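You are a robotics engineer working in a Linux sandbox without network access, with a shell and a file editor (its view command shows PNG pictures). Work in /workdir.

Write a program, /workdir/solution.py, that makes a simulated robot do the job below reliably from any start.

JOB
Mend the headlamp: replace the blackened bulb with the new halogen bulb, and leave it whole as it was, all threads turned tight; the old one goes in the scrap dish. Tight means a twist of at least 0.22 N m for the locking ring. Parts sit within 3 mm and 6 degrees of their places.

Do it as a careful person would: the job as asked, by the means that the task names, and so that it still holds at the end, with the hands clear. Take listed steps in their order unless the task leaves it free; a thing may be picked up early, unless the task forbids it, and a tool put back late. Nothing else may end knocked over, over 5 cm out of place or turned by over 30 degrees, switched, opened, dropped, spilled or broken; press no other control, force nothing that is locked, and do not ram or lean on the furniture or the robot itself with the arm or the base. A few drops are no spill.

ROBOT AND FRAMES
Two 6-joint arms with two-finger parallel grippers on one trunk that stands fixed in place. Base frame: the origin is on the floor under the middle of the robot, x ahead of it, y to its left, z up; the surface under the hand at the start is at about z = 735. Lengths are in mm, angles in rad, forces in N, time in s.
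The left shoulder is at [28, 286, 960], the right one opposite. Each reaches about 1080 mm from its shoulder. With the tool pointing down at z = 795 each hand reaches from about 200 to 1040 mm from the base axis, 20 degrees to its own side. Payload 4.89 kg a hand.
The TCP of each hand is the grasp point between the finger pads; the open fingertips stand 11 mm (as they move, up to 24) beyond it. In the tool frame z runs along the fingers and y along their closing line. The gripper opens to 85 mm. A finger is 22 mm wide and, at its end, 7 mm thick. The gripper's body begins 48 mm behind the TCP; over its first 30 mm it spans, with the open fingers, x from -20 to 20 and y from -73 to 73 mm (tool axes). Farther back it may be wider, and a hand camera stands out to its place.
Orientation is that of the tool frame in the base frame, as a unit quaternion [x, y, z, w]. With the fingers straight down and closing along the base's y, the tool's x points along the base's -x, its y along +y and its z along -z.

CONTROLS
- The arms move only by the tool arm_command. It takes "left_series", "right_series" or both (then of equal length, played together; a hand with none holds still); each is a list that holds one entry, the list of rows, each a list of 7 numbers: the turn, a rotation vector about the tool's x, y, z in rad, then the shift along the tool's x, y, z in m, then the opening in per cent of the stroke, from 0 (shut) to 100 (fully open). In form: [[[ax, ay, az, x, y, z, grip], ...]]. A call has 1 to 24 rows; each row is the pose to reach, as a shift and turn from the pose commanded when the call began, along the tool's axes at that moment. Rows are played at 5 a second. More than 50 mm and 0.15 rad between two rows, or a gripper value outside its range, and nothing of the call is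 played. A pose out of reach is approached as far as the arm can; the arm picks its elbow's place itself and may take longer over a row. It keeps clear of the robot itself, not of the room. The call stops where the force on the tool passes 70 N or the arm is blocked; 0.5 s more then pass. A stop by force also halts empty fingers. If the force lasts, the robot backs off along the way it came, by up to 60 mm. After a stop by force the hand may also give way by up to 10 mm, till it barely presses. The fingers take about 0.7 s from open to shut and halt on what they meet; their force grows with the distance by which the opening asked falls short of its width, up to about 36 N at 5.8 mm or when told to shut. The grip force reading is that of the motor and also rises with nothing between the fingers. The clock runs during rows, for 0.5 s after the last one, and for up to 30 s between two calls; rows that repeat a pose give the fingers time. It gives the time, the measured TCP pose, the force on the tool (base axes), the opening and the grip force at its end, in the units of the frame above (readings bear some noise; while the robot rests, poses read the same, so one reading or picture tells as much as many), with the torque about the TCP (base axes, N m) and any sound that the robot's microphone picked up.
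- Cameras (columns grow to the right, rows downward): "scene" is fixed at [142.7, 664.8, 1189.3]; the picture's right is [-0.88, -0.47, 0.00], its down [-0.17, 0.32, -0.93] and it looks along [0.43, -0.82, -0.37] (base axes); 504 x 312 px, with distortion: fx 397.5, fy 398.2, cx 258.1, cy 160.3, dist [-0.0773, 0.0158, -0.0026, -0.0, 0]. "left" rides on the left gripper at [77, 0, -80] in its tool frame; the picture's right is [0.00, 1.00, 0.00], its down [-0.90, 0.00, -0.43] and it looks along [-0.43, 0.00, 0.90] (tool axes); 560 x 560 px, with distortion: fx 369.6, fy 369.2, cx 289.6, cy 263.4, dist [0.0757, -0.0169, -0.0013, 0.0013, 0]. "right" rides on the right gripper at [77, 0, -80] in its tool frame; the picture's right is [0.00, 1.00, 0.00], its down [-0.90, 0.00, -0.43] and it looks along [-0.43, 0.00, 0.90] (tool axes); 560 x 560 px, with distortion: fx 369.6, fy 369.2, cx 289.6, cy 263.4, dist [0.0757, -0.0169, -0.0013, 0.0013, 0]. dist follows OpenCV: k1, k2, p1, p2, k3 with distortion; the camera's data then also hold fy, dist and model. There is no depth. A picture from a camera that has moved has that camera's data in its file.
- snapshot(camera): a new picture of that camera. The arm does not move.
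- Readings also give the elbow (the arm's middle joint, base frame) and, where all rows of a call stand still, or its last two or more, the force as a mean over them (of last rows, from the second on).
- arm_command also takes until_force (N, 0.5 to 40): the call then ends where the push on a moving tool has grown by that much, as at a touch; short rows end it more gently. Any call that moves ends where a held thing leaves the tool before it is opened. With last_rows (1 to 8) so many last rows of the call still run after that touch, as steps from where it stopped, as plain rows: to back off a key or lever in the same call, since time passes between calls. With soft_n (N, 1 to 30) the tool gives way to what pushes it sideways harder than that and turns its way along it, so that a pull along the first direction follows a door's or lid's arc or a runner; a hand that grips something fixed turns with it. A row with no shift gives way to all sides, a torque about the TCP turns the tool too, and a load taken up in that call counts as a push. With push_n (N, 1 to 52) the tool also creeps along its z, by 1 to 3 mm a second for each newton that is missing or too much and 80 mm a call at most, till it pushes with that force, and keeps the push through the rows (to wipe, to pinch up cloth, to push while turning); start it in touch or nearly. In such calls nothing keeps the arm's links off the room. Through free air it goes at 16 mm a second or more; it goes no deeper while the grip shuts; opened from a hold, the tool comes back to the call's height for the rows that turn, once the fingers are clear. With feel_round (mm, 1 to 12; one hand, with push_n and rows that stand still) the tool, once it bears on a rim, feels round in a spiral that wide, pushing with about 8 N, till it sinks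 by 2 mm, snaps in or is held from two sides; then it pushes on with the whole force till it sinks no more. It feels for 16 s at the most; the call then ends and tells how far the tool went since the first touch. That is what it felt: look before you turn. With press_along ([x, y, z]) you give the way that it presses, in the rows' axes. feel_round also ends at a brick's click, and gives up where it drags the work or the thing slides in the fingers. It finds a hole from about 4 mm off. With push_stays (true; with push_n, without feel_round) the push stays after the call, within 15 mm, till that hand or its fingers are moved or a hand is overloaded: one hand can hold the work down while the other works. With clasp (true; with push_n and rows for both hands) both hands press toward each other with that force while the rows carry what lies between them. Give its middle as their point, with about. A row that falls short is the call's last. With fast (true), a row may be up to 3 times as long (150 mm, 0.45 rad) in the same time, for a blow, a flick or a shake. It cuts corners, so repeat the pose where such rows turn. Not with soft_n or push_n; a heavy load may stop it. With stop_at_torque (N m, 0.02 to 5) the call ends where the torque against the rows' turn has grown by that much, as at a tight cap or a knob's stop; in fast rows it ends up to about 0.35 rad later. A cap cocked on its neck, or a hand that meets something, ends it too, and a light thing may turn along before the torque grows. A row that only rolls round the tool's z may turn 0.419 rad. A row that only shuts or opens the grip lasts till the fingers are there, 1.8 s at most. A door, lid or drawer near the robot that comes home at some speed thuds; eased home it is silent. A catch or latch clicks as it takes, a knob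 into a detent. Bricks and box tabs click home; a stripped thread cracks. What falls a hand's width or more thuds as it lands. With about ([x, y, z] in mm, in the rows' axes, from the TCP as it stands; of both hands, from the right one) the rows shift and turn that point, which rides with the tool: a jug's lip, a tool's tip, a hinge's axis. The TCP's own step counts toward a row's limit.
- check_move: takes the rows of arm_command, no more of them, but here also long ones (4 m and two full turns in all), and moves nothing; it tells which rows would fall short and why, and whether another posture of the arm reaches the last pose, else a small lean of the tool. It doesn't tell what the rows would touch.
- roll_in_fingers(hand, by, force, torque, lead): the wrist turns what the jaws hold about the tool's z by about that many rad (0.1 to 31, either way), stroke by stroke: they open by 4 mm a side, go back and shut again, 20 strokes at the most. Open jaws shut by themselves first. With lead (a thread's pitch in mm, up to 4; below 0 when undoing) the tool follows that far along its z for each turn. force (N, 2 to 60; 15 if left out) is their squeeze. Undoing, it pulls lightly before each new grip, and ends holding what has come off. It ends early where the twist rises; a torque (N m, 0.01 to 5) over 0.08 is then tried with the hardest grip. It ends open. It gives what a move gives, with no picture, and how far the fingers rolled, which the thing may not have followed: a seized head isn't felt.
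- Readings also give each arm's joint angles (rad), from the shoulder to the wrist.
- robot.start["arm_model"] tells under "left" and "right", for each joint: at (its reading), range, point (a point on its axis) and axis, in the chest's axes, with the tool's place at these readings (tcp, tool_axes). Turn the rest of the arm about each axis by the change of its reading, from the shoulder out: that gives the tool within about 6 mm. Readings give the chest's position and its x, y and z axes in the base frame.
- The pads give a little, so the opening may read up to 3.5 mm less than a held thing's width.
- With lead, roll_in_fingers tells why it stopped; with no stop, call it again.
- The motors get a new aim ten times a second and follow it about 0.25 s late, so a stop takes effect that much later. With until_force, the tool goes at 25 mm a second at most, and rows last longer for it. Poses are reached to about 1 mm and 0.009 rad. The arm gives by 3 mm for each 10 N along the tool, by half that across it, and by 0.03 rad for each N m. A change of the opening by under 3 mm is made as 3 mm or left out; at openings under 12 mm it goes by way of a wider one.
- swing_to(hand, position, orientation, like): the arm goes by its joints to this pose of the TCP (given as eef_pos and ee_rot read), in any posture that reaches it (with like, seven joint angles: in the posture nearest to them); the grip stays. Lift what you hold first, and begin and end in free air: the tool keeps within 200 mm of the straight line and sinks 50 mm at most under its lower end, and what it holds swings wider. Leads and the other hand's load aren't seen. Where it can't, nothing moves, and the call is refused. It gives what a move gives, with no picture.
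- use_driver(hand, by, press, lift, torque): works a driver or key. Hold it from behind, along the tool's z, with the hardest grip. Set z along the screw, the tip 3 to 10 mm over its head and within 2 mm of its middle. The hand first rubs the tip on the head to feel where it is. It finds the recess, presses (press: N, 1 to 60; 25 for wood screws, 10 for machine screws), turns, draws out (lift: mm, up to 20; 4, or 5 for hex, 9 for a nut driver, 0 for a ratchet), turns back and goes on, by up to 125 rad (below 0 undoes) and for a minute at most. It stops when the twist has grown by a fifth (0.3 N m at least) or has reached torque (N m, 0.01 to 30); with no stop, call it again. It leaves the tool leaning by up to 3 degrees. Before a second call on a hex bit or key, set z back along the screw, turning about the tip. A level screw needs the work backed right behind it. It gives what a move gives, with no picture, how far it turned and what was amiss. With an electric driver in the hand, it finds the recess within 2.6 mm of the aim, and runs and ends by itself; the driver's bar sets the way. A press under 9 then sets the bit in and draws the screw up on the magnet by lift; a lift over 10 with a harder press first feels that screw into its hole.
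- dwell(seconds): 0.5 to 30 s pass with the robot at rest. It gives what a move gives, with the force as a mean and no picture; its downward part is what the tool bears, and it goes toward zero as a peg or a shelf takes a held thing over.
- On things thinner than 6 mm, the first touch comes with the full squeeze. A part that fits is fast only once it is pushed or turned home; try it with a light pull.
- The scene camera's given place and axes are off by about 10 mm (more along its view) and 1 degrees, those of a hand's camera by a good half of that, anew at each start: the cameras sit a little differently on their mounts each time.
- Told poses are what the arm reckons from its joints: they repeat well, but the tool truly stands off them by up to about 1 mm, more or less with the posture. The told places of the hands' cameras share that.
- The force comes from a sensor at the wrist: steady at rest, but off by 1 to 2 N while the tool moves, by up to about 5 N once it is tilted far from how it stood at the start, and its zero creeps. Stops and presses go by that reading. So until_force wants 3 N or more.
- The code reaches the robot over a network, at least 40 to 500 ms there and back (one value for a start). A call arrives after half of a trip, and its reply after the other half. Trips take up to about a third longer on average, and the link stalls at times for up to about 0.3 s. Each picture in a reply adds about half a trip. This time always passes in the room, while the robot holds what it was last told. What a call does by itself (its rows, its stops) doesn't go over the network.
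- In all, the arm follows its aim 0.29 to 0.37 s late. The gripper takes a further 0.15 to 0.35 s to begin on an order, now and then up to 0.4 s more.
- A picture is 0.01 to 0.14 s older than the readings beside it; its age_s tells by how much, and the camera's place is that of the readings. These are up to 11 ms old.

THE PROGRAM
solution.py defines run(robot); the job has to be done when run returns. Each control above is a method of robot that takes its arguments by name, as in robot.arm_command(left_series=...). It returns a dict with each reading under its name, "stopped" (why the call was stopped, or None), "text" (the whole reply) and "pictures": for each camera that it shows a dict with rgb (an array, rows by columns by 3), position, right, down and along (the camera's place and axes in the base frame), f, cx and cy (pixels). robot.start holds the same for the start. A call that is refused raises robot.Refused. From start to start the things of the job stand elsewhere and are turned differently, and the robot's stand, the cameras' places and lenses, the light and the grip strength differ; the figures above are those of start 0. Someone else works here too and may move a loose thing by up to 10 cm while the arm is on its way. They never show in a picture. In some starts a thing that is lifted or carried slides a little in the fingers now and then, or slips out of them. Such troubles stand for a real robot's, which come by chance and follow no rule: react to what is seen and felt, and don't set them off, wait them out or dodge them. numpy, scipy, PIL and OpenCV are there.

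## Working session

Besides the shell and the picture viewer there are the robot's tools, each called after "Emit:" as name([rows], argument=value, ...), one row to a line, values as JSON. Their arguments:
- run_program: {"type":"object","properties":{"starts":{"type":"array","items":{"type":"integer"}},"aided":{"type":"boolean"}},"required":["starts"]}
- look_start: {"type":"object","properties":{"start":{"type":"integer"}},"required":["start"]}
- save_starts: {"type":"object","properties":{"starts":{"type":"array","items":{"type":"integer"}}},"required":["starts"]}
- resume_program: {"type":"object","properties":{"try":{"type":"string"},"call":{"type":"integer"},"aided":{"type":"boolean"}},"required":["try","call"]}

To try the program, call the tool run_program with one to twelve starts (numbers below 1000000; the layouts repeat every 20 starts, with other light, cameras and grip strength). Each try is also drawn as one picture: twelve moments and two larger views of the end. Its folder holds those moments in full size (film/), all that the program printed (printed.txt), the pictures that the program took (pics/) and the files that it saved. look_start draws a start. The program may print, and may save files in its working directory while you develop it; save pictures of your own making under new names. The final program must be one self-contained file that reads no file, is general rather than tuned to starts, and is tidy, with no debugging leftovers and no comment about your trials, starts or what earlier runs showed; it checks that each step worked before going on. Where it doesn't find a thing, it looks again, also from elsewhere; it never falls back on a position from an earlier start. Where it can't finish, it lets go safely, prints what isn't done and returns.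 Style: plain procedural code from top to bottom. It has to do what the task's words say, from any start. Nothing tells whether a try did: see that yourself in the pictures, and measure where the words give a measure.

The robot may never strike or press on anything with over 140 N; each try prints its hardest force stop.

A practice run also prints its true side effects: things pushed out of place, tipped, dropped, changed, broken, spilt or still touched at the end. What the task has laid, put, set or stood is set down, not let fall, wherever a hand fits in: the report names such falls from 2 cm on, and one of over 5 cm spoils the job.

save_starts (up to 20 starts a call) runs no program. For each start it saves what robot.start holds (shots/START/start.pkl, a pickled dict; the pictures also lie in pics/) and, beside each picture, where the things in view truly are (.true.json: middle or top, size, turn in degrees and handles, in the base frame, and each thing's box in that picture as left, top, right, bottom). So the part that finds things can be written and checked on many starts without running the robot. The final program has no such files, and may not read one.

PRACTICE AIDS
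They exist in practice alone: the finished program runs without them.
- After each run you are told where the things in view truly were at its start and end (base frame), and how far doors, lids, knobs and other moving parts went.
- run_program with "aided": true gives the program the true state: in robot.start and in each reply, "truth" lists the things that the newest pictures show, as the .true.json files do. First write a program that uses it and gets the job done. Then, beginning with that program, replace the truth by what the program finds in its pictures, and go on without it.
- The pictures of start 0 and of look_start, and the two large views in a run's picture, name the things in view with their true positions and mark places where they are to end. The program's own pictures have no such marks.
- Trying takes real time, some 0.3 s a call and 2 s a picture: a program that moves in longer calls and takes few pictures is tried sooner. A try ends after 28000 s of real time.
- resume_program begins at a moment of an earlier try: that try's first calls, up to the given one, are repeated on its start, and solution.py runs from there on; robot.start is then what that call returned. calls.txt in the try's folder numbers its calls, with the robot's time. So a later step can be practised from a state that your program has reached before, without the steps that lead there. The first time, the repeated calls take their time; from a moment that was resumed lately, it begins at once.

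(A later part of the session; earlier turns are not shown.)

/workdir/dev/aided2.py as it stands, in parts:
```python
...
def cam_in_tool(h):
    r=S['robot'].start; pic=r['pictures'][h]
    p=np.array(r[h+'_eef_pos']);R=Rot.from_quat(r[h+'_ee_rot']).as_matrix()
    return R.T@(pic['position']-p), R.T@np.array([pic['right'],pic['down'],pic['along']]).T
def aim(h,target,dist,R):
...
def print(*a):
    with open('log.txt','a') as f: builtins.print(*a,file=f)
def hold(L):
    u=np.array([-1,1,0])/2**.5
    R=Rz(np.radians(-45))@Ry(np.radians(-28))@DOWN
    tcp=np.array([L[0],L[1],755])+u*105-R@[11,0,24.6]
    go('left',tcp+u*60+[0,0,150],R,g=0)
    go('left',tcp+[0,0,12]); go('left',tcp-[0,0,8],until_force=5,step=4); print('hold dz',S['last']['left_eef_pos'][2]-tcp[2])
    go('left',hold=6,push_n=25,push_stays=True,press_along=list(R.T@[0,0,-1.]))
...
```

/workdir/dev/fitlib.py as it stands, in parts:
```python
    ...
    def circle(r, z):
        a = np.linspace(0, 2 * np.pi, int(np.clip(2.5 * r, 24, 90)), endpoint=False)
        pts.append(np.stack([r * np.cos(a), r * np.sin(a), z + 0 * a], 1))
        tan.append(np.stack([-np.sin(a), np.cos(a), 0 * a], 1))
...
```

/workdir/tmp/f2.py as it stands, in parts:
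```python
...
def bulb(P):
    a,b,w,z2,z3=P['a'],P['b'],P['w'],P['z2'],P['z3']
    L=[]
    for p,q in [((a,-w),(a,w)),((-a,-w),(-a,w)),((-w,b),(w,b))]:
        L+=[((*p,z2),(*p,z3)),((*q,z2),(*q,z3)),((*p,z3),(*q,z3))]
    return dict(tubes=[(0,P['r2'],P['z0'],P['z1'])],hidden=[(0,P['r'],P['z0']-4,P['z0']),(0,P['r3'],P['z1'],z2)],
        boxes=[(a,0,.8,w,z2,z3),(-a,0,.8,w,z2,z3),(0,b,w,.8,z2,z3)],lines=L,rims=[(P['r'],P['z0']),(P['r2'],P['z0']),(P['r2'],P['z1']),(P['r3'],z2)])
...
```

View /workdir/tmp/m.png

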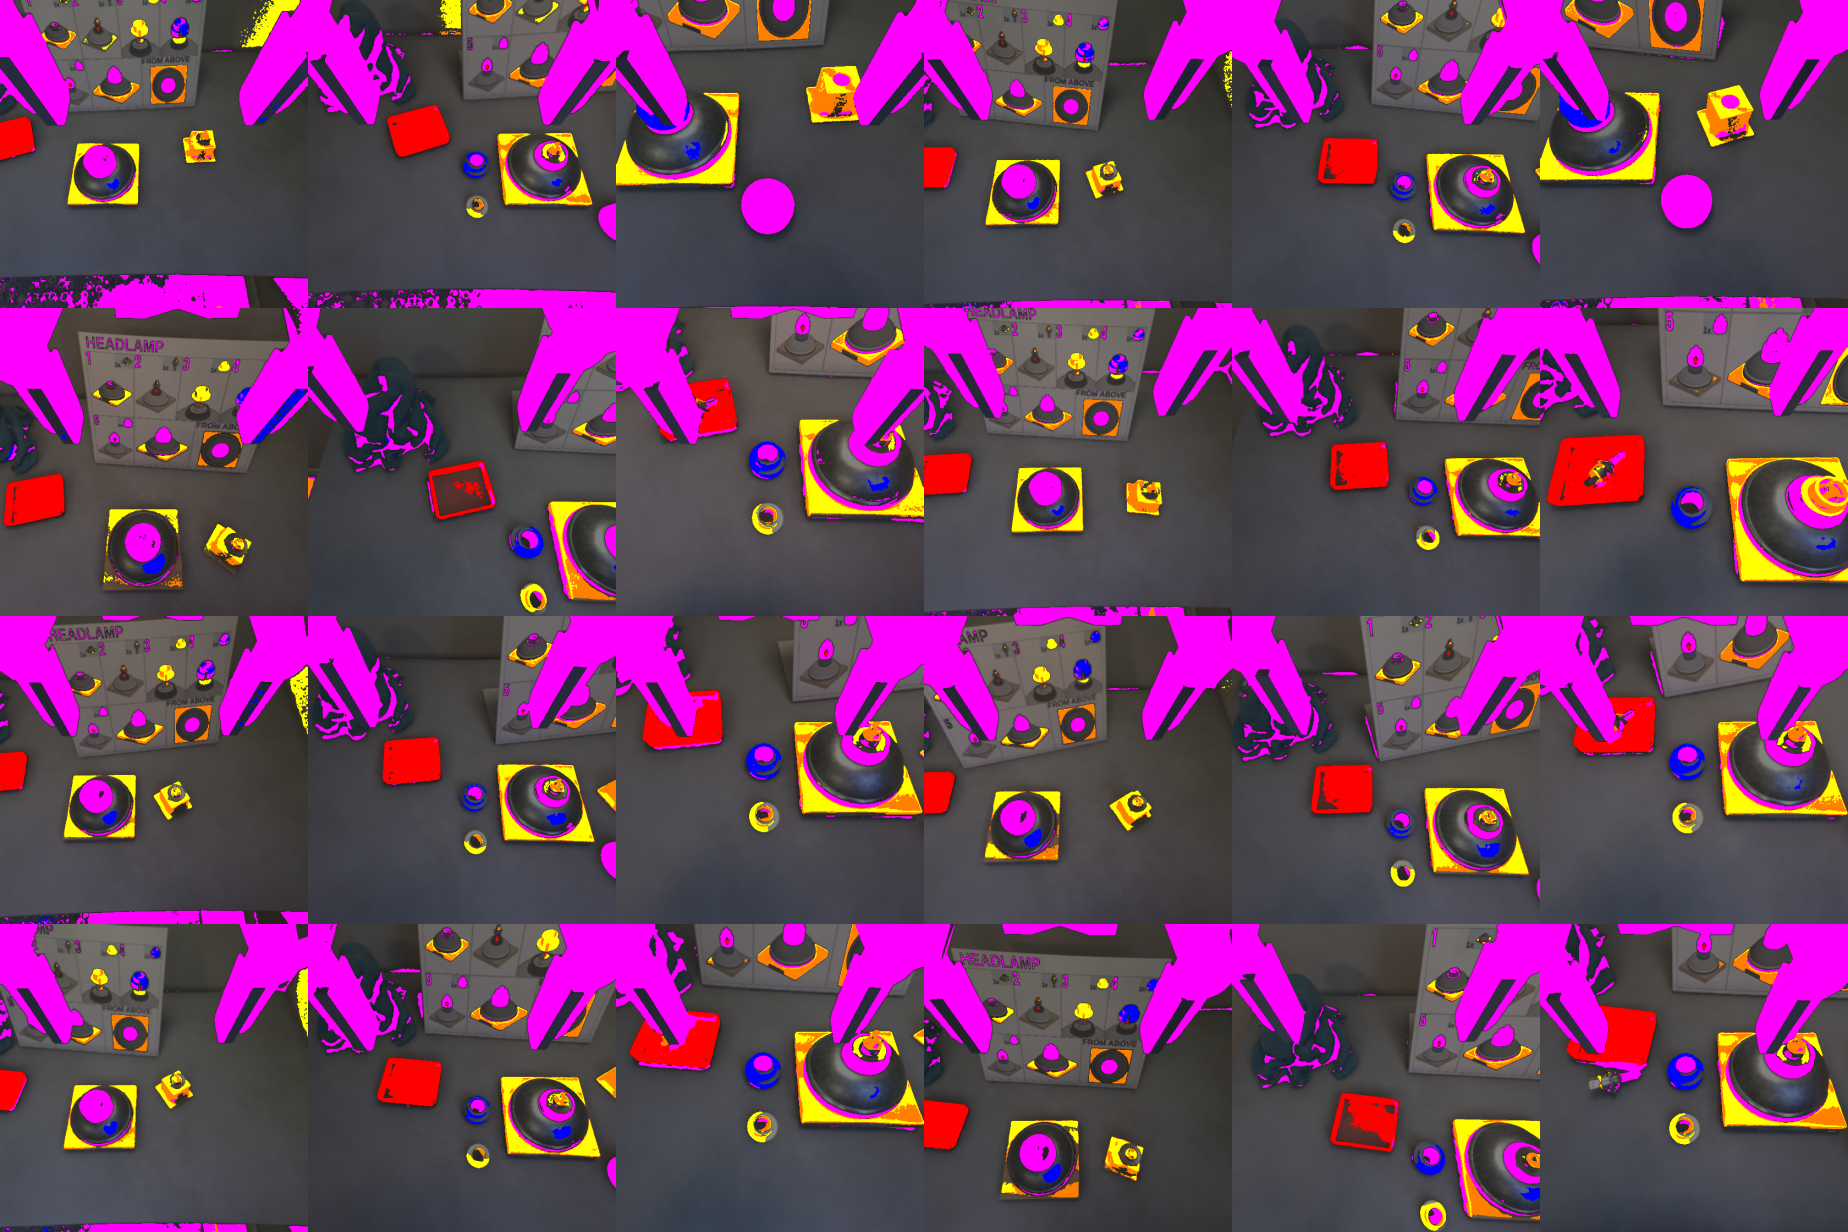

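```bash
mkdir -p /workdir/src; cd /workdir; cat > src/a_head.py <<'E'
"""Replace the blackened bulb of a headlamp with the new halogen bulb.

The right hand takes off the dust cap, the locking ring and the pressure collar, the left hand lays
the old bulb in the scrap dish, and the right hand fits the new bulb and puts the parts back.
Things are found by their colour and measured by fitting their outlines to the hand cameras' pictures.
Lengths are in mm. A pose is a pair (position, rotation matrix) in the base frame.
"""
import cv2
import numpy as np
from scipy.spatial.transform import Rotation

TABLE = 735.0
EYE = np.eye(3)
UP = np.array([0.0, 0.0, 1.0])
DOWN = np.diag([-1.0, 1.0, -1.0])
CELL = 4.0
GRID = np.stack(np.meshgrid(np.arange(140, 960, CELL), np.arange(-760, 760, CELL), [TABLE], indexing="ij"), -1)[:, :, 0]


# ---------------------------------------------------------------- geometry

def turn(vector):
    return Rotation.from_rotvec(vector).as_matrix()


def yaw(angle):
    return turn([0, 0, angle])


def pitch(angle):
    return turn([0, angle, 0])


def unit(v):
    return v / np.maximum(np.linalg.norm(v, axis=-1, keepdims=True), 1e-9)


def wrap(angle, period=2 * np.pi):
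    return (angle + period / 2) % period - period / 2


def heading(v):
    return np.arctan2(v[1], v[0])


def apart(a, b):
    """Level distance between two points."""
    return np.hypot(a[0] - b[0], a[1] - b[1])


def lean(rot):
    """Angle between a thing's axis and the vertical."""
    return np.arccos(np.clip(rot[2, 2], -1, 1))


def align(a, b):
    """The smallest rotation that takes direction a to direction b."""
    axis = np.cross(a, b)
    if np.linalg.norm(axis) < 1e-6:
        return EYE if a @ b > 0 else pitch(np.pi)
    return turn(unit(axis) * np.arctan2(np.linalg.norm(axis), a @ b))


def fingertip(opening):
    """How far the fingertips stand beyond the TCP."""
    return np.sqrt(57.05 ** 2 - (opening / 2 - 5) ** 2) - 32.0


def rectangle(half_x, half_y, z):
    corners = [(-half_x, -half_y, z), (half_x, -half_y, z), (half_x, half_y, z), (-half_x, half_y, z)]
    return [(corners[i], corners[i - 1]) for i in range(4)]


def blade(a, b):
    return [((*a, 66.6), (*a, 80.3)), ((*b, 66.6), (*b, 80.3)), ((*a, 80.3), (*b, 80.3))]


def stack(*parts):
    """One shape made of several, each given with the height of its foot."""
    whole = dict(rims=[], lines=[], tubes=[], hidden=[], boxes=[])
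    for shape, dz in parts:
        whole["rims"] += [(r, z + dz) for r, z in shape.get("rims", [])]
        whole["lines"] += [[(x, y, z + dz) for x, y, z in line] for line in shape.get("lines", [])]
        for key in ("tubes", "hidden", "boxes"):
            whole[key] += [(*solid[:-2], solid[-2] + dz, solid[-1] + dz) for solid in shape.get(key, [])]
    return whole


# ---------------------------------------------------------------- the things of the job
# A shape stands on z = 0. Its edges are rims (radius, z), lines and the flanks of its tubes; tubes and
# hidden tubes (bore, radius, z0, z1) and boxes (x, y, half x, half y, z0, z1) hide what lies behind them.

UNIT = dict(lines=rectangle(85, 85, 19.3), boxes=[(0, 0, 85, 85, 0, 19.3)],
            rims=[(78.3, 21.5), (78.3, 26.8), (31.8, 71), (26.8, 83.5), (24, 83.5)],
            hidden=[(0, 78.3, 21.5, 26.8), (0, 76, 24, 34), (0, 70, 30, 43), (0, 60, 40, 53), (0, 48, 50, 61),
                    (0, 36, 58, 67), (13, 31.8, 66, 71), (13, 25, 60, 76), (24, 26.8, 71, 83.5)])
CAP = dict(rims=[(35.5, 0), (35.5, 27.8), (26.2, 48.2), (9.86, 66.6)],
           tubes=[(0, 35.5, 0, 27.8), (0, 26.2, 27.8, 48.2)], hidden=[(0, 8.3, 46, 66.6)])
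RING = dict(rims=[(30.75, 0), (30.75, 16.4), (22, 32.6), (16.5, 32.6)],
            tubes=[(26.8, 30.75, 0, 16.4), (16.5, 22, 16.4, 32.6)], hidden=[(16.5, 30, 12.4, 17.5)])
COLLAR = dict(rims=[(23.1, 3.4), (16.25, 18.7), (13.1, 18.7)], tubes=[(13.1, 23.1, 0, 3.4), (13.1, 16.25, 3.4, 18.7)])
BULB = dict(rims=[(21.8, 53.8), (12, 53.8), (12, 65), (11.7, 66.6)],
            lines=blade((8.1, -3.9), (8.1, 3.9)) + blade((-8.1, -3.9), (-8.1, 3.9)) + blade((-3.9, 8), (3.9, 8)),
            tubes=[(0, 12, 53.8, 65)], hidden=[(0, 21.8, 50, 53.8), (0, 11.7, 64, 66.6)],
            boxes=[(8.1, 0, 0.8, 3.9, 66.6, 80.3), (-8.1, 0, 0.8, 3.9, 66.6, 80.3), (0, 8, 3.9, 0.8, 66.6, 80.3)])
BLOCK = dict(lines=rectangle(40, 40, 3.6) + rectangle(27.05, 27.05, 57.5),
             boxes=[(0, 0, 40, 40, 0, 3.6), (0, 0, 27.05, 27.05, 0, 57.5)])
DISH = dict(lines=rectangle(55, 65, 26))
BULB_IN_BLOCK = 9.7

# patch: colour, its height and its inner and outer radius. period: the turn after which it looks the same.
# seat: height of the foot on the headlamp. hold: height of the TCP over the foot. width: between the pads.
THINGS = {
    "headlamp": dict(shape=UNIT, patch=("wood", 20, 80, 105), period=np.pi / 2, radius=120, height=84),
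    "bulb block": dict(shape=BLOCK, patch=("wood", 25, 0, 42), period=np.pi / 2, radius=57, height=90),
    "scrap dish": dict(shape=DISH, patch=("red", 15, 25, 62), period=np.pi, radius=85, height=26),
    "dust cap": dict(shape=CAP, patch=("black", 25, 0, 34), radius=35.5, height=66.6, seat=66, hold=78, width=19.5),
    "locking ring": dict(shape=RING, patch=("blue", 16, 15, 31), radius=31, height=32.6, seat=72, hold=42, width=44.8),
    "pressure collar": dict(shape=COLLAR, patch=("brass", 6, 10, 23), radius=23, height=18.7, seat=82, hold=30, width=32.3),
    "old bulb": dict(shape=BULB, radius=22, height=80.3, seat=28, hold=82, width=23.4),
    "new bulb": dict(shape=BULB, radius=22, height=80.3, seat=28, hold=82, width=23.4),
}

E
cat > src/b_vision.py <<'E'

# ---------------------------------------------------------------- seeing

def make_view(picture, mount, tool, opening):
    """A picture with its camera; mount is the camera's offset (shift, turn) from its told place."""
    u, _, vt = np.linalg.svd(np.array([picture["right"], picture["down"], picture["along"]], float).T)
    rgb = cv2.GaussianBlur(picture["rgb"].astype(np.float32) / 255, (0, 0), 0.8)
    return dict(place=np.array(picture["position"], float), axes=u @ vt, mount=mount, tool=tool, opening=opening,
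                lens=(picture["f"], picture["fy"], picture["cx"], picture["cy"]), dist=np.array(picture["dist"], float),
                rgb=rgb, image=np.sqrt(rgb), covered=np.zeros(rgb.shape[:2], np.uint8))


def camera(view, change=0.0):
    mount = view["mount"] + change
    return view["place"] + view["axes"] @ mount[:3], view["axes"] @ turn(mount[3:])


def project(view, points, change=0.0):
    place, axes = camera(view, change)
    q = (points - place) @ axes
    depth = np.maximum(q[..., 2], 1.0)
    x, y = np.clip(q[..., 0] / depth, -1.2, 1.2), np.clip(q[..., 1] / depth, -1.2, 1.2)
    r = x * x + y * y
    k1, k2, p1, p2, k3 = view["dist"]
    k = 1 + r * (k1 + r * (k2 + r * k3))
    fx, fy, cx, cy = view["lens"]
    return np.stack([fx * (x * k + 2 * p1 * x * y + p2 * (r + 2 * x * x)) + cx,
                     fy * (y * k + p1 * (r + 2 * y * y) + 2 * p2 * x * y) + cy], -1)


def sample(image, uv):
    grid = uv.reshape(-1, uv.shape[-2], 2).astype(np.float32)
    return cv2.remap(image, grid, None, cv2.INTER_LINEAR, borderMode=cv2.BORDER_REPLICATE).reshape(*uv.shape[:-1], -1)


def in_sight(view, points):
    """Which points lie in the picture, hidden neither by the fingers nor by what they hold."""
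    tcp, axes = view["tool"]
    eye, p = (camera(view)[0] - tcp) @ axes, (points - tcp) @ axes
    half, tip = view["opening"] / 2, fingertip(view["opening"])
    uv = project(view, points)
    size = np.array(view["covered"].shape[::-1])
    seen = ((uv > 3) & (uv < size - 4)).all(-1)
    u, v = np.moveaxis(np.clip(uv, 0, size - 1).astype(int), -1, 0)
    seen &= view["covered"][v, u] == 0
    for x in (13.0, 6.0, 0.0, -6.0, -13.0):
        s = (x - eye[0]) / np.minimum(p[..., 0] - eye[0], -1e-6)
        y, z = abs(eye[1] + s * (p[..., 1] - eye[1])), eye[2] + s * (p[..., 2] - eye[2])
        back = half + 10 + 0.6 * np.clip(tip - 8 - z, 0, 70)
        seen &= ~((s < 1.03) & (z < tip + 2) & (y < back) & ((y > half - 1.5) | (z < tip - 42)))
    return seen


def inside(shape, p, margin=0.4):
    r, z = np.hypot(p[..., 0], p[..., 1]), p[..., 2]
    hit = np.zeros(r.shape, bool)
    for bore, radius, z0, z1 in shape.get("tubes", []) + shape.get("hidden", []):
        hit |= (r < radius - margin) & (r >= bore + margin * (bore > 0)) & (z > z0 + margin) & (z < z1 - margin)
    for x, y, dx, dy, z0, z1 in shape.get("boxes", []):
        hit |= (abs(p[..., 0] - x) < dx - margin) & (abs(p[..., 1] - y) < dy - margin) & (z > z0 + margin) & (z < z1 - margin)
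    return hit


def outline(shape, eye):
    """Points and directions along the edges of a shape that an eye sees, in the shape's frame."""
    points, ways = [], []
    for r, z in shape.get("rims", []):
        a = np.linspace(0, 2 * np.pi, int(np.clip(2.5 * r, 24, 90)), endpoint=False)
        points.append(np.stack([r * np.cos(a), r * np.sin(a), z + 0 * a], 1))
        ways.append(np.stack([-np.sin(a), np.cos(a), 0 * a], 1))
    lines, far = list(shape.get("lines", [])), np.hypot(eye[0], eye[1])
    for _, r, z0, z1 in shape.get("tubes", []):
        if far > r and z1 - z0 > 4:
            for a in heading(eye) + np.array([-1, 1]) * np.arccos(r / far):
                lines.append([(r * np.cos(a), r * np.sin(a), z) for z in (z0, z1)])
    for a, b in np.array(lines, float).reshape(-1, 2, 3):
        count = int(np.clip(np.linalg.norm(b - a) / 2.2, 2, 24))
        points.append(a + np.linspace(0.12, 0.88, count)[:, None] * (b - a))
        ways.append(np.tile(unit(b - a), (count, 1)))
    points, ways = np.concatenate(points), np.concatenate(ways)
    rays = points[:, None] + unit(eye - points)[:, None] * np.geomspace(0.8, 170, 48)[:, None]
    seen = ~inside(shape, rays).any(1)
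    return points[seen], ways[seen]


def edges_in_view(view, shape, pose):
    """The shape's edge points that show in the picture: base frame, pixels, and normals in the picture."""
    pos, rot = pose
    points, ways = outline(shape, (camera(view)[0] - pos) @ rot)
    points, ways = points @ rot.T + pos, ways @ rot.T
    seen = in_sight(view, points)
    points, ways = points[seen], ways[seen]
    uv = project(view, points)
    along = unit(project(view, points + 0.5 * ways) - uv)
    return points, uv, np.stack([-along[:, 1], along[:, 0]], 1)


def nearest_edges(view, uv, normal, reach):
    """For each point, the way along its normal to an edge of the picture, and how clear that edge is."""
    d = np.arange(-reach - 1, reach + 1.01, 0.5)
    profile = sample(view["image"], uv[:, None] + d[:, None] * normal[:, None])
    slope, d = np.linalg.norm(profile[:, 2:] - profile[:, :-2], axis=2), d[1:-1]
    peak = (slope[:, 1:-1] >= slope[:, 2:]) & (slope[:, 1:-1] > slope[:, :-2])
    merit = peak * np.minimum(slope[:, 1:-1], 0.1) * np.exp(-(d[1:-1] / reach) ** 2)
    i, j = np.arange(len(uv)), merit.argmax(1) + 1
    a, b, c = slope[i, j - 1], slope[i, j], slope[i, j + 1]
    shift = d[j] + np.clip(0.25 * (a - c) / np.minimum(a - 2 * b + c, -1e-6), -0.5, 0.5)
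    return shift, np.where(merit.max(1) > 0, np.clip((b - 0.012) / 0.05, 0, 1), 0)


def edge_maps(view):
    """The picture's edge strength for each of twelve directions of the normal."""
    if "edges" not in view:
        gx, gy = cv2.Sobel(view["image"], cv2.CV_32F, 1, 0) / 8, cv2.Sobel(view["image"], cv2.CV_32F, 0, 1) / 8
        xx, yy, xy = (gx * gx).sum(2), (gy * gy).sum(2), (gx * gy).sum(2)
        a = (np.arange(12) * np.pi / 6).astype(np.float32)[:, None, None]
        across = np.sqrt(2.5 * np.maximum((xx - yy) * np.cos(a) + 2 * xy * np.sin(a) - 0.6 * (xx + yy), 0))
        view["edges"] = np.clip((across - 0.008) / 0.04, 0, 1)
    return view["edges"]


def directions(normal):
    return np.round(np.arctan2(normal[:, 1], normal[:, 0]) / np.pi * 12).astype(int) % 12


def best_shift(view, uv, normal, span):
    """The shift in pixels, up to span, that puts most of the points on edges."""
    maps = edge_maps(view)
    total = np.zeros((2 * span + 1, 2 * span + 1), np.float32)
    for k, (u, v) in zip(directions(normal), np.round(uv).astype(int)):
        u0, u1 = max(u - span, 0), min(u + span + 1, maps.shape[2])
        v0, v1 = max(v - span, 0), min(v + span + 1, maps.shape[1])
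        total[v0 - v + span:v1 - v + span, u0 - u + span:u1 - u + span] += maps[k, v0:v1, u0:u1]
    total = cv2.GaussianBlur(total, (0, 0), 1.0)
    v, u = np.unravel_index(total.argmax(), total.shape)
    return np.array([u - span, v - span], float)


def match(view, shape, pose):
    """The share of the shape's outline that the picture bears out, from 0 to 1."""
    _, uv, normal = edges_in_view(view, shape, pose)
    if len(uv) < 20:
        return 0.0
    shift, clear = nearest_edges(view, uv, normal, 3)
    u, v = np.round(uv + shift[:, None] * normal).astype(int).T
    return float(np.mean(np.minimum(2 * edge_maps(view)[directions(normal), v, u], 1) * (clear > 0) / (1 + (shift / 1.5) ** 4)))


def fit(views, shape, pose, slack, reaches, axes=EYE, pivot=0.0, mount_slack=None):
    """Move a shape till its outline lies on the pictures' edges; gives its pose and the poorest match.

    slack is how freely it may shift along and turn about the axes, round the point at height pivot.
    Edges are sought within each of the reaches (pixels) in turn. With mount_slack the camera is fitted too.
    """
    slack = np.r_[slack, np.zeros(6) if mount_slack is None else mount_slack]
    free, moved = np.flatnonzero(slack), np.zeros(12)
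    pos, rot = pose
    for reach in reaches:
        middle = pos + pivot * rot[:, 2]
        normal_matrix, pull = np.eye(len(free)), -moved[free] / slack[free]
        for view in views:
            points, uv, normal = edges_in_view(view, shape, (pos, rot))
            if len(uv) < 20:
                continue
            if reach > 10:
                jump = best_shift(view, uv, normal, reach)
                shift, weight = nearest_edges(view, uv + jump, normal, 4)
                shift, weight = shift + normal @ jump, weight / (1 + (shift / 3) ** 2) ** 2
            else:
                shift, weight = nearest_edges(view, uv, normal, reach)
                weight = weight / (1 + (2 * shift / reach) ** 2) ** 2
            columns = []
            for step in 1e-3 * np.diag(slack)[free]:
                tried = points + axes @ step[:3] + np.cross(axes @ step[3:6], points - middle)
                columns.append(1e3 * ((project(view, tried, step[6:]) - uv) * normal).sum(1))
            weighted = np.array(columns) * 0.3 * weight
            normal_matrix += weighted @ np.array(columns).T
            pull += weighted @ shift
        step = np.zeros(12)
        step[free] = np.linalg.solve(normal_matrix, pull) * slack[free]
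        moved += step
        rot = turn(axes @ step[3:6]) @ rot
        pos = middle + axes @ step[:3] - pivot * rot[:, 2]
        for view in views:
            view["mount"] = view["mount"] + step[6:]
    return (pos, rot), min(match(view, shape, (pos, rot)) for view in views)


def colour_masks(view):
    """Which pixels have each of the things' colours, judged against the grey of the table."""
    if "colours" not in view:
        logs = np.log(view["rgb"] + 0.02)
        plain = (np.ptp(logs, axis=2) < 0.25) & (logs[..., 1] > -1.2)
        r, g, b = np.moveaxis(logs - np.median(logs[plain] if plain.any() else logs.reshape(-1, 3), 0), 2, 0)
        warm, sunny, bright = r - g, g - b, np.maximum(np.maximum(r, g), b)
        view["colours"] = dict(red=(warm > 0.3) & (sunny < 0.5 * warm),
                               wood=(warm > 0.08) & (sunny > 0.12) & (warm > 0.4 * sunny) & (warm < 1.6 * sunny),
                               brass=(sunny > 0.2) & (warm < 0.55 * sunny) & (bright > -0.4),
                               blue=(b - r > 0.25) & (b - g > 0.18), black=bright < -0.6,
                               bare=(abs(warm) < 0.12) & (abs(sunny) < 0.14) & (abs(bright) < 0.5)
                               & (edge_maps(view).max(0) < 0.25))
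    return view["colours"]


def colour_map(view, colour, height=0.0):
    """Where over the table's grid the picture shows a colour at a given height."""
    points = GRID + height * UP
    mask = colour_masks(view)[colour].astype(np.float32)
    return sample(mask, project(view, points))[..., 0] * in_sight(view, points)


def sightings(view, patch):
    """Places on the table where the picture shows such a patch of colour, the likeliest first."""
    colour, height, inner, outer = patch
    steps = np.arange(-int((outer + 30) / CELL), int((outer + 30) / CELL) + 1) * CELL
    r = np.hypot(*np.meshgrid(steps, steps))
    on, off = (r >= inner) & (r <= outer), ((r > outer + 15) & (r < outer + 30)) | (r < inner - 25)
    score = cv2.filter2D(colour_map(view, colour, height), -1, on / on.sum() - off / off.sum())
    places = []
    while len(places) < 5 and score.max() > 0.15:
        places.append(GRID[np.unravel_index(score.argmax(), score.shape)])
        score[np.linalg.norm(GRID - places[-1], axis=2) < outer] = 0
    return places


def detect(view, thing, shape):
    """The best pose of a thing that stands on the table anywhere in the picture, and its match."""
    best, period = (None, 0.0), thing.get("period", 0.0)
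    slack = [30, 30, 0, 0, 0, 0.2 if period else 0]
    for place in sightings(view, thing["patch"]):
        for angle in np.arange(-period / 2, period / 2 - 0.01, np.pi / 12) if period else [0.0]:
            found = fit([view], shape, (place, yaw(angle)), slack, [20, 6, 4, 3])
            if found[1] > best[1] and apart(found[0][0], place) < 35:
                best = found
    return best

E
cat > tmp/vt.py <<'E'
import sys,pickle,glob,time
exec(open('src/a_head.py').read()+open('src/b_vision.py').read())
def load(f,mount=None):
    d=pickle.load(open(f,'rb')); v=make_view(d['pic'],np.zeros(6) if mount is None else mount,d['tool'],d['opening'])
    v['T']={t['name']:t for t in (d.get('truth') or []) if 'centre' in t}; v['hand']=d['hand']; v['f']=f
    return v
def lamp(*names): return stack((UNIT,0),*[(THINGS[n]['shape'],THINGS[n]['seat']) for n in names])
def show(v,shape,pose,half=150,sc=2.4,zc=60,gam=0.7,col=(0,255,0)):
    c=project(v,pose[0]+pose[1]@[0,0,zc]).astype(int); c=np.clip(c,0,559)
    im=cv2.copyMakeBorder((255*v['rgb'][:,:,::-1]**gam).astype(np.uint8),half,half,half,half,0)[c[1]:c[1]+2*half,c[0]:c[0]+2*half]
    im=cv2.resize(im,None,fx=sc,fy=sc,interpolation=cv2.INTER_CUBIC)
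    if shape:
        pts,uv,n=edges_in_view(v,shape,pose)
        for u in (uv-c+half+0.5)*sc-0.5: cv2.circle(im,(int(round(u[0])),int(round(u[1]))),1,col,-1)
    return np.ascontiguousarray(im[::-1,::-1])
def grid(ims,cols):
    ims=list(ims)
    while len(ims)%cols: ims.append(np.zeros_like(ims[0]))
    return np.vstack([np.hstack(ims[i:i+cols]) for i in range(0,len(ims),cols)])
STARTS=(1,2,3,5,7,9,10,11)
np.set_printoptions(precision=2,suppress=True,linewidth=200)
E
cat > tmp/t1.py <<'E'
exec(open('tmp/vt.py').read())
TN={'headlamp':'headlamp unit','bulb block':'bulb block','scrap dish':'scrap dish','dust cap':'rubber dust cap','locking ring':'locking ring','pressure collar':'pressure collar'}
for s in STARTS:
    for k,f in enumerate(sorted(glob.glob(f'runs/015_start{s}/*survey.pkl'))):
        v=load(f); out=[]; t=time.time()
        for n in TN:
            sh=THINGS[n]['shape']
            if n=='headlamp': sh=lamp('dust cap') if k==0 else lamp('old bulb')
            if n=='bulb block': sh=stack((BLOCK,0),({**BULB,'lines':[]},BULB_IN_BLOCK))
            po,q=detect(v,THINGS[n],sh); T=v['T'].get(TN[n])
            out.append(f"{n.split()[-1][:4]} {q:.2f}"+(f" e{apart(po[0],T['centre']):.0f}" if po and T else ' -')+(f" y{np.degrees(wrap(heading(po[1][:,0])-np.radians(T['yaw']+90),THINGS[n]['period'])):.0f}" if po and T and 'period' in THINGS[n] else ''))
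        print(s,k,' | '.join(out),round(time.time()-t,1))
E
python3 tmp/t1.py
```

```text
1 0 head 0.81 e4 y0 | bloc 0.64 - | dish 0.92 - | cap 0.46 e40 | ring 0.76 - | coll 0.48 - 1.6
1 1 head 0.72 e8 y-0 | bloc 0.37 e307 y-18 | dish 0.95 e7 y0 | cap 0.97 e11 | ring 0.92 e6 | coll 0.72 e7 1.6
2 0 head 0.92 e3 y0 | bloc 0.80 e2 y-0 | dish 0.89 - | cap 0.53 e39 | ring 0.31 - | coll 0.64 - 1.7
2 1 head 0.77 e10 y-1 | bloc 0.33 e250 y-19 | dish 0.68 e13 y0 | cap 0.67 e163 | ring 0.88 e9 | coll 0.70 e7 1.4
3 0 head 0.88 e15 y0 | bloc 0.81 e14 y-0 | dish 0.91 - | cap 0.59 e14 | ring 0.25 - | coll 0.48 - 1.9
3 1 head 0.92 e5 y0 | bloc 0.35 e297 y20 | dish 0.80 e9 y1 | cap 0.47 e606 | ring 0.89 e6 | coll 0.90 e6 1.6
5 0 head 0.89 e6 y1 | bloc 0.70 - | dish 0.80 - | cap 0.53 e33 | ring 0.44 - | coll 0.47 - 1.8
5 1 head 0.72 e4 y0 | bloc 0.33 e291 y8 | dish 0.65 e2 y-0 | cap 0.63 e170 | ring 0.94 e2 | coll 0.80 e3 1.5
7 0 head 0.82 e3 y1 | bloc 0.80 e4 y-1 | dish 0.96 - | cap 0.51 e37 | ring 0.31 - | coll 0.08 - 1.7
7 1 head 0.79 e6 y-0 | bloc 1.00 e6 y-0 | dish 0.78 e8 y-2 | cap 1.00 e6 | ring 0.90 e7 | coll 0.70 e7 1.3
9 0 head 0.79 e4 y0 | bloc 0.73 e4 y-1 | dish 0.93 - | cap 0.51 e32 | ring 0.31 - | coll 0.61 - 1.8
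9 1 head 0.77 e2 y-0 | bloc 0.30 e317 y-31 | dish 0.79 e6 y-2 | cap 0.70 e169 | ring 0.80 e2 | coll 0.78 e1 1.5
10 0 head 0.80 e2 y1 | bloc 0.70 e5 y-1 | dish 0.92 - | cap 0.51 e36 | ring 0.30 - | coll 0.50 - 1.6
10 1 head 0.79 e3 y1 | bloc 0.46 e8 y7 | dish 0.83 e8 y1 | cap 0.69 e170 | ring 0.89 e4 | coll 0.71 e4 1.7
11 0 head 0.83 e5 y-0 | bloc 0.85 e6 y-1 | dish 0.84 - | cap 0.56 e17 | ring 0.48 - | coll 0.46 - 1.6
11 1 head 0.81 e6 y-0 | bloc 0.37 e661 y20 | dish 0.60 e6 y5 | cap 0.65 e156 | ring 0.86 e4 | coll 0.84 e5 1.6
```

```bash
cd /workdir; cat > tmp/t2.py <<'E'
exec(open('tmp/vt.py').read())
MS=[6,6,8,.012,.012,.012]
cal={}
for s in STARTS:
    fs=sorted(glob.glob(f'runs/015_start{s}/*.pkl'))
    for hand in ('right','left'):
        t=time.time()
        i=[k for k,f in enumerate(fs) if 'survey' in f][hand=='left']
        vs=[load(f) for f in fs[i:i+(6 if hand=='right' else 5)]]
        sh=lamp('dust cap') if hand=='right' else lamp('old bulb')
        po,q=detect(vs[0],THINGS['headlamp'],sh)
        use=[vs[0]]; log=[]
        for v in vs[1:]:
            v['mount']=use[0]['mount'].copy(); use.append(v)
            po,q=fit(use,sh,po,[10,10,0,0,0,.05],[30,14,8,5],mount_slack=MS)
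            log.append(round(q,2))
        po,q=fit(use[1:],sh,po,[10,10,0,0,0,.05],[4,3,2,2],mount_slack=MS)
        T=vs[1]['T'].get('headlamp unit',{'centre':[0,0,0]})['centre']
        m=use[1]['mount']; cal[s,hand]=m
        print(s,hand,log,np.array([match(v,sh,po) for v in use[1:]]),'err',po[0][:2]-T[:2],round(np.degrees(heading(po[1][:,0])),2),m[:3],m[3:]*1000,round(time.time()-t,1))
pickle.dump(cal,open('tmp/cal.pkl','wb'))
E
python3 tmp/t2.py
```

```text
1 right [0.89, 0.86, 0.85, 0.85, 0.8] [0.9  0.85 0.84 0.86 0.81] err [-0.2 -0.4] 0.28 [ 2.8   5.77 12.71] [ 7.89  7.23 -3.22] 1.7
1 left [0.74, 0.74, 0.74, 0.74] [0.82 0.74 0.74 0.75] err [ 0.01 -0.27] -0.25 [1.13 4.35 6.24] [-0.26  2.16  0.34] 1.2
2 right [0.92, 0.86, 0.84, 0.83, 0.82] [0.91 0.84 0.8  0.86 0.81] err [0.87 0.27] -0.23 [-1.04 -0.23  2.26] [ 0.33 -3.55  6.95] 1.6
2 left [0.78, 0.78, 0.78, 0.78] [0.84 0.8  0.8  0.8 ] err [-0.02 -0.13] 0.7 [ 0.26  1.64 -2.27] [ -4.51  21.86 -27.35] 1.0
3 right [0.91, 0.89, 0.89, 0.88, 0.82] [0.9  0.88 0.86 0.88 0.82] err [ 0.08 -0.18] -0.46 [8.82 7.66 3.58] [-12.3  -12.6    7.68] 1.7
3 left [0.85, 0.8, 0.81, 0.78] [0.86 0.8  0.83 0.79] err [-0.1  -0.19] -0.06 [-7.69  1.61  0.06] [-1.02  2.3   4.11] 1.4
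5 right [0.92, 0.87, 0.87, 0.87, 0.81] [0.92 0.88 0.86 0.89 0.82] err [-0.55 -0.55] -0.97 [ 6.11 -7.49 -1.28] [-12.1   -6.92  28.26] 1.7
5 left [0.75, 0.75, 0.73, 0.73] [0.86 0.78 0.8  0.77] err [ 0.17 -0.38] 0.43 [-2.58 -2.7   2.69] [-5.35  8.1   0.01] 1.1
7 right [0.91, 0.89, 0.89, 0.88, 0.87] [0.92 0.89 0.88 0.9  0.89] err [-0.28 -0.3 ] 0.97 [ 1.83 -2.78 -8.84] [-3.1  -5.47 -7.31] 1.7
7 left [0.8, 0.78, 0.78, 0.78] [0.84 0.78 0.8  0.8 ] err [-0.02 -0.07] -0.6 [-0.09 -4.47 -2.28] [ 2.92 -7.72  1.49] 1.0
9 right [0.89, 0.87, 0.88, 0.86, 0.81] [0.9  0.89 0.88 0.86 0.82] err [-0.01  0.22] -0.12 [-0.29  1.37 -5.95] [ 7.64 -1.3   5.77] 1.7
9 left [0.81, 0.79, 0.78, 0.78] [0.84 0.8  0.79 0.78] err [0.02 0.1 ] -0.15 [ 2.74 -2.28 -3.32] [-10.34  -4.04  -1.57] 1.3
10 right [0.89, 0.85, 0.85, 0.85, 0.83] [0.89 0.86 0.87 0.87 0.83] err [0.05 0.13] 0.36 [-2.82 -3.72 -6.6 ] [-13.35   3.46  -0.54] 1.7
10 left [0.79, 0.79, 0.79, 0.79] [0.85 0.81 0.81 0.79] err [0.83 0.09] -0.45 [-3.62  3.86 -0.21] [ 0.18 11.33  1.68] 1.5
11 right [0.9, 0.89, 0.88, 0.88, 0.84] [0.92 0.89 0.87 0.87 0.84] err [-0.24 -0.27] -0.18 [-2.41  4.63 -2.46] [ 1.93 -3.56  1.59] 1.9
11 left [0.81, 0.82, 0.8, 0.8] [0.85 0.81 0.8  0.82] err [-0.02 -0.06] 0.62 [-3.19 -0.92  0.61] [ -3.51  20.06 -13.38] 1.7
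```

```bash
cd /workdir; cat > tmp/t3.py <<'E'
exec(open('tmp/vt.py').read())
cal=pickle.load(open('tmp/cal.pkl','rb'))
N={'cap':'dust cap','ring':'locking ring','collar':'pressure collar','bulb':'old bulb'}
TN={'cap':'rubber dust cap','ring':'locking ring','collar':'pressure collar'}
ims=[]
for part in ('cap','ring','collar','bulb'):
  th=THINGS[N[part]]
  for s in STARTS:
    out=[]
    for f in sorted(glob.glob(f'runs/015_start{s}/*_grip_{part}.pkl')+glob.glob(f'runs/015_start{s}/*_held_{part}.pkl')):
        v=load(f); v['mount']=cal[s,v['hand']].copy()
        p,R=v['tool']; rot=R@DOWN.T
        if part=='bulb' and v['hand']=='right':
            if 'grip' in f: pass
        sh=th['shape']
        po=(p-th['hold']*rot[:,2],rot)
        po,q=fit([v],sh,po,[4,0.5,4,0.01,0.1,0.0],[20,8,5,3,2],axes=R,pivot=th['hold']-15)
        d=R.T@(po[0]+(th['hold']-15)*po[1][:,2]-p)-[0,0,15]; a=R.T@po[1][:,2]
        out.append(f"{f[-13-len(part)+0:-5-len(part)][-4:][0]} q{q:.2f} {d[0]:.1f},{d[1]:.1f},{d[2]:.1f} t{np.degrees(a[0]):.1f}")
        if s==int(sys.argv[1]) and 'held' in f and len(out) in(2,3,7): ims.append(show(v,sh,po,half=130,sc=1.75,zc=th['hold']-25))
    print(part,s,' | '.join(out))
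cv2.imwrite('tmp/m.png',grid(ims,4))
E
python3 tmp/t3.py 2
```

```text
cap 1 g q0.72 0.5,-0.0,-0.8 t0.1 | h q0.68 0.4,0.0,-0.7 t0.0 | h q0.67 0.7,0.1,-1.1 t0.2 | g q0.73 -0.1,0.1,-0.6 t0.2 | h q0.69 0.3,0.1,-2.1 t0.2 | h q0.67 0.1,-0.1,-1.7 t-0.0
cap 2 g q0.74 0.1,0.2,-1.1 t0.2 | h q0.71 0.5,0.1,-0.8 t1.0 | h q0.71 -0.0,0.3,-1.0 t1.0 | g q0.74 -0.4,0.1,-0.7 t0.2 | h q0.73 -0.3,0.1,-0.6 t0.3 | h q0.72 -0.5,0.3,-0.9 t0.5
cap 3 g q0.72 0.7,0.4,-0.8 t0.4 | h q0.67 0.9,0.1,-0.7 t0.4 | h q0.77 0.6,0.2,-0.6 t0.2
cap 5 g q0.71 0.7,0.1,-0.8 t0.2 | h q0.73 1.0,0.1,-1.0 t0.3 | h q0.73 1.2,0.2,-2.2 t0.0
cap 7 g q0.78 1.1,0.1,-0.4 t0.7 | h q0.76 1.1,0.1,-0.3 t0.7 | h q0.73 1.2,0.4,-1.4 t0.9
cap 9 g q0.67 1.0,0.3,-1.0 t0.7 | h q0.71 0.9,0.1,-0.8 t0.8 | h q0.72 0.8,0.4,-1.4 t1.0
cap 10 g q0.75 1.2,-0.0,-1.0 t0.7 | h q0.72 0.9,-0.1,-0.9 t0.6 | h q0.73 1.5,0.1,-1.4 t0.7
cap 11 g q0.74 1.6,0.0,-0.7 t0.3 | h q0.71 1.4,0.2,-0.5 t0.2 | h q0.77 1.5,0.2,-0.8 t0.3
ring 1 g q0.67 -0.2,-0.3,-0.5 t-0.3 | h q0.74 0.4,0.0,0.6 t-0.9 | h q0.72 0.3,-0.1,0.4 t-0.2 | g q0.67 -0.8,-0.0,-0.4 t0.5 | h q0.70 -0.5,0.0,-0.7 t1.0 | h q0.68 -0.7,0.1,-0.6 t0.4
ring 2 g q0.74 -0.7,0.1,-0.6 t-0.0 | h q0.81 -0.3,0.1,-0.0 t-0.6 | h q0.76 -0.5,0.0,0.2 t-0.1 | g q0.81 -0.9,0.3,-0.0 t0.4 | h q0.77 -0.5,0.1,-0.6 t0.5 | h q0.71 -1.2,-0.2,-0.1 t0.3
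ring 3 g q0.67 0.5,0.3,-0.2 t-0.2 | h q0.78 0.6,0.3,0.9 t-0.9 | h q0.77 1.0,0.1,0.8 t-0.3
ring 5 g q0.76 1.3,0.1,-0.6 t-0.2 | h q0.79 -0.1,0.0,1.4 t0.2 | h q0.78 -0.1,-0.3,1.1 t0.7
ring 7 g q0.72 0.7,-0.2,-0.3 t-0.6 | h q0.78 0.3,0.1,0.7 t-0.1 | h q0.77 0.3,-0.2,1.0 t0.8
ring 9 g q0.71 1.0,0.3,-0.6 t-0.2 | h q0.79 0.8,0.2,0.6 t0.2 | h q0.76 0.7,-0.3,0.4 t1.0
ring 10 g q0.67 0.9,-0.1,-0.5 t-0.1 | h q0.80 0.3,-0.3,2.1 t-0.7 | h q0.74 0.4,-0.1,1.5 t0.2
ring 11 g q0.75 0.7,0.1,-0.6 t-0.1 | h q0.83 -0.2,0.0,1.7 t0.5 | h q0.75 -0.0,-0.2,1.3 t1.0
collar 1 g q0.92 -0.5,-0.2,0.3 t0.1 | h q0.83 -1.0,0.1,0.8 t1.4 | h q0.81 -0.7,-0.3,0.1 t0.5 | g q0.84 0.3,-0.1,0.7 t1.4 | h q0.85 0.3,-0.0,0.8 t1.1 | h q0.85 0.6,-0.1,0.7 t1.1
collar 2 g q0.90 -1.3,-0.1,0.8 t0.3 | h q0.89 -1.9,0.1,1.4 t1.2 | h q0.88 -1.5,0.2,1.3 t0.9 | g q0.91 -3.6,0.1,0.7 t1.5 | h q0.90 -3.5,0.1,0.4 t1.3 | h q0.93 -3.3,0.0,0.5 t1.3
collar 3 g q0.93 -0.1,0.2,-0.1 t0.4 | h q0.80 -0.5,-0.1,0.4 t0.7 | h q0.84 -1.0,-0.1,0.6 t1.6
collar 5 g q0.91 1.7,-0.0,-0.6 t0.2 | h q0.76 0.6,-0.1,0.3 t1.0 | h q0.87 1.1,0.2,0.2 t0.8 | g q0.95 -1.2,0.1,-0.1 t0.9 | h q0.87 -0.8,-0.3,-0.2 t0.7 | h q0.87 -1.0,-0.2,-0.1 t1.2
collar 7 g q0.87 1.3,0.3,-0.4 t0.4 | h q0.81 0.4,-0.0,0.4 t1.2 | h q0.84 0.7,0.1,-0.4 t0.9
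collar 9 g q0.91 0.6,0.1,-0.4 t0.1 | h q0.78 0.5,-0.1,-0.2 t1.0 | h q0.82 2.2,-0.2,-1.9 t-0.7
collar 10 g q0.88 0.9,0.0,-0.9 t-0.2 | h q0.82 0.4,-0.0,0.0 t1.1 | h q0.78 1.2,0.2,-1.2 t-0.0
collar 11 g q0.93 -0.8,0.2,-0.2 t0.5 | h q0.80 -1.3,0.1,0.9 t1.5 | h q0.87 -1.4,-0.1,1.0 t1.1
bulb 1 g q0.54 -2.1,-0.0,-2.8 t3.3 | h q0.51 -2.3,-0.1,-2.4 t2.5 | h q0.56 -2.7,0.1,-1.8 t3.1 | h q0.54 -2.1,-0.2,-2.6 t2.5 | h q0.58 -2.9,0.1,-1.4 t3.9 | g q0.57 -2.2,-0.2,0.8 t0.8 | h q0.62 -2.3,-0.1,1.1 t1.2 | h q0.59 -1.5,-0.1,0.4 t1.1
bulb 2 g q0.56 -1.6,-0.0,-1.7 t2.9 | h q0.54 -0.9,-0.1,-2.1 t1.8 | h q0.60 -1.9,0.2,-1.4 t2.8 | h q0.54 -1.4,-0.2,-2.1 t2.1 | h q0.74 -1.8,-0.4,-0.7 t3.3 | g q0.68 0.8,0.2,0.1 t1.4 | h q0.70 0.7,0.3,-0.6 t1.9 | h q0.65 0.4,0.2,-0.2 t2.3
bulb 3 g q0.63 -0.1,-0.0,-2.8 t0.6 | h q0.61 0.3,0.2,-2.4 t1.8 | h q0.70 0.2,0.2,-1.9 t2.2 | h q0.67 0.3,0.3,-2.8 t0.3 | h q0.66 -0.1,-0.2,-2.9 t1.7 | g q0.68 -1.2,-0.1,2.1 t-0.1 | h q0.70 -0.9,-0.4,2.2 t-0.4 | h q0.76 -0.4,0.1,1.9 t2.0
bulb 5 g q0.61 -2.2,-0.0,-2.3 t4.0 | h q0.57 -2.4,-0.2,-2.3 t1.4 | h q0.59 -2.3,0.0,-2.0 t3.5 | h q0.64 -1.8,-0.1,-2.5 t1.6 | h q0.72 -2.7,-0.2,-0.7 t4.5 | g q0.71 -0.5,0.0,2.2 t-1.1 | h q0.57 -0.0,-0.6,1.6 t2.1 | h q0.57 0.6,-0.4,1.2 t-2.0
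bulb 7 g q0.66 -0.1,-0.0,-2.5 t0.1 | h q0.60 -0.6,-0.0,-1.5 t3.0 | h q0.47 -1.0,0.8,-0.5 t3.4 | h q0.46 0.1,0.4,-0.9 t2.2 | h q0.46 -0.4,0.2,-0.3 t2.9 | g q0.63 -1.2,0.3,-0.6 t-0.4 | h q0.66 -2.3,0.3,1.8 t1.3 | h q0.50 -0.7,-0.3,-1.7 t-0.3
bulb 9 g q0.61 0.1,0.1,-2.4 t3.5 | h q0.64 -0.3,-0.1,-1.7 t2.9 | h q0.61 -0.3,-0.2,-1.8 t3.1 | h q0.65 -0.0,0.2,-3.0 t1.4 | h q0.68 -0.1,-0.0,-2.1 t3.6 | g q0.66 -0.9,-0.0,2.1 t1.6 | h q0.69 -0.7,-0.1,2.4 t2.0 | h q0.59 -0.6,-0.3,1.5 t1.7
bulb 10 g q0.58 -0.2,0.2,-1.5 t1.8 | h q0.51 -0.1,-0.2,-0.2 t1.3 | h q0.46 -0.3,0.1,0.5 t1.7 | h q0.45 0.5,-0.1,-0.8 t-0.4 | h q0.52 2.0,0.8,-2.2 t-0.0 | g q0.62 -2.3,-0.0,0.6 t2.0 | h q0.60 -2.7,0.0,1.3 t2.7 | h q0.57 -2.3,0.0,1.1 t2.7
bulb 11 g q0.58 0.4,0.0,-1.7 t2.2 | h q0.64 0.8,0.0,-1.9 t2.4 | h q0.66 0.4,0.1,-1.6 t2.8 | h q0.70 0.8,0.1,-2.9 t0.2 | h q0.71 0.3,-0.0,-1.9 t2.8 | g q0.67 0.1,0.3,2.0 t0.4 | h q0.64 0.1,-0.3,1.8 t1.1 | h q0.69 0.1,0.4,1.8 t1.3
```

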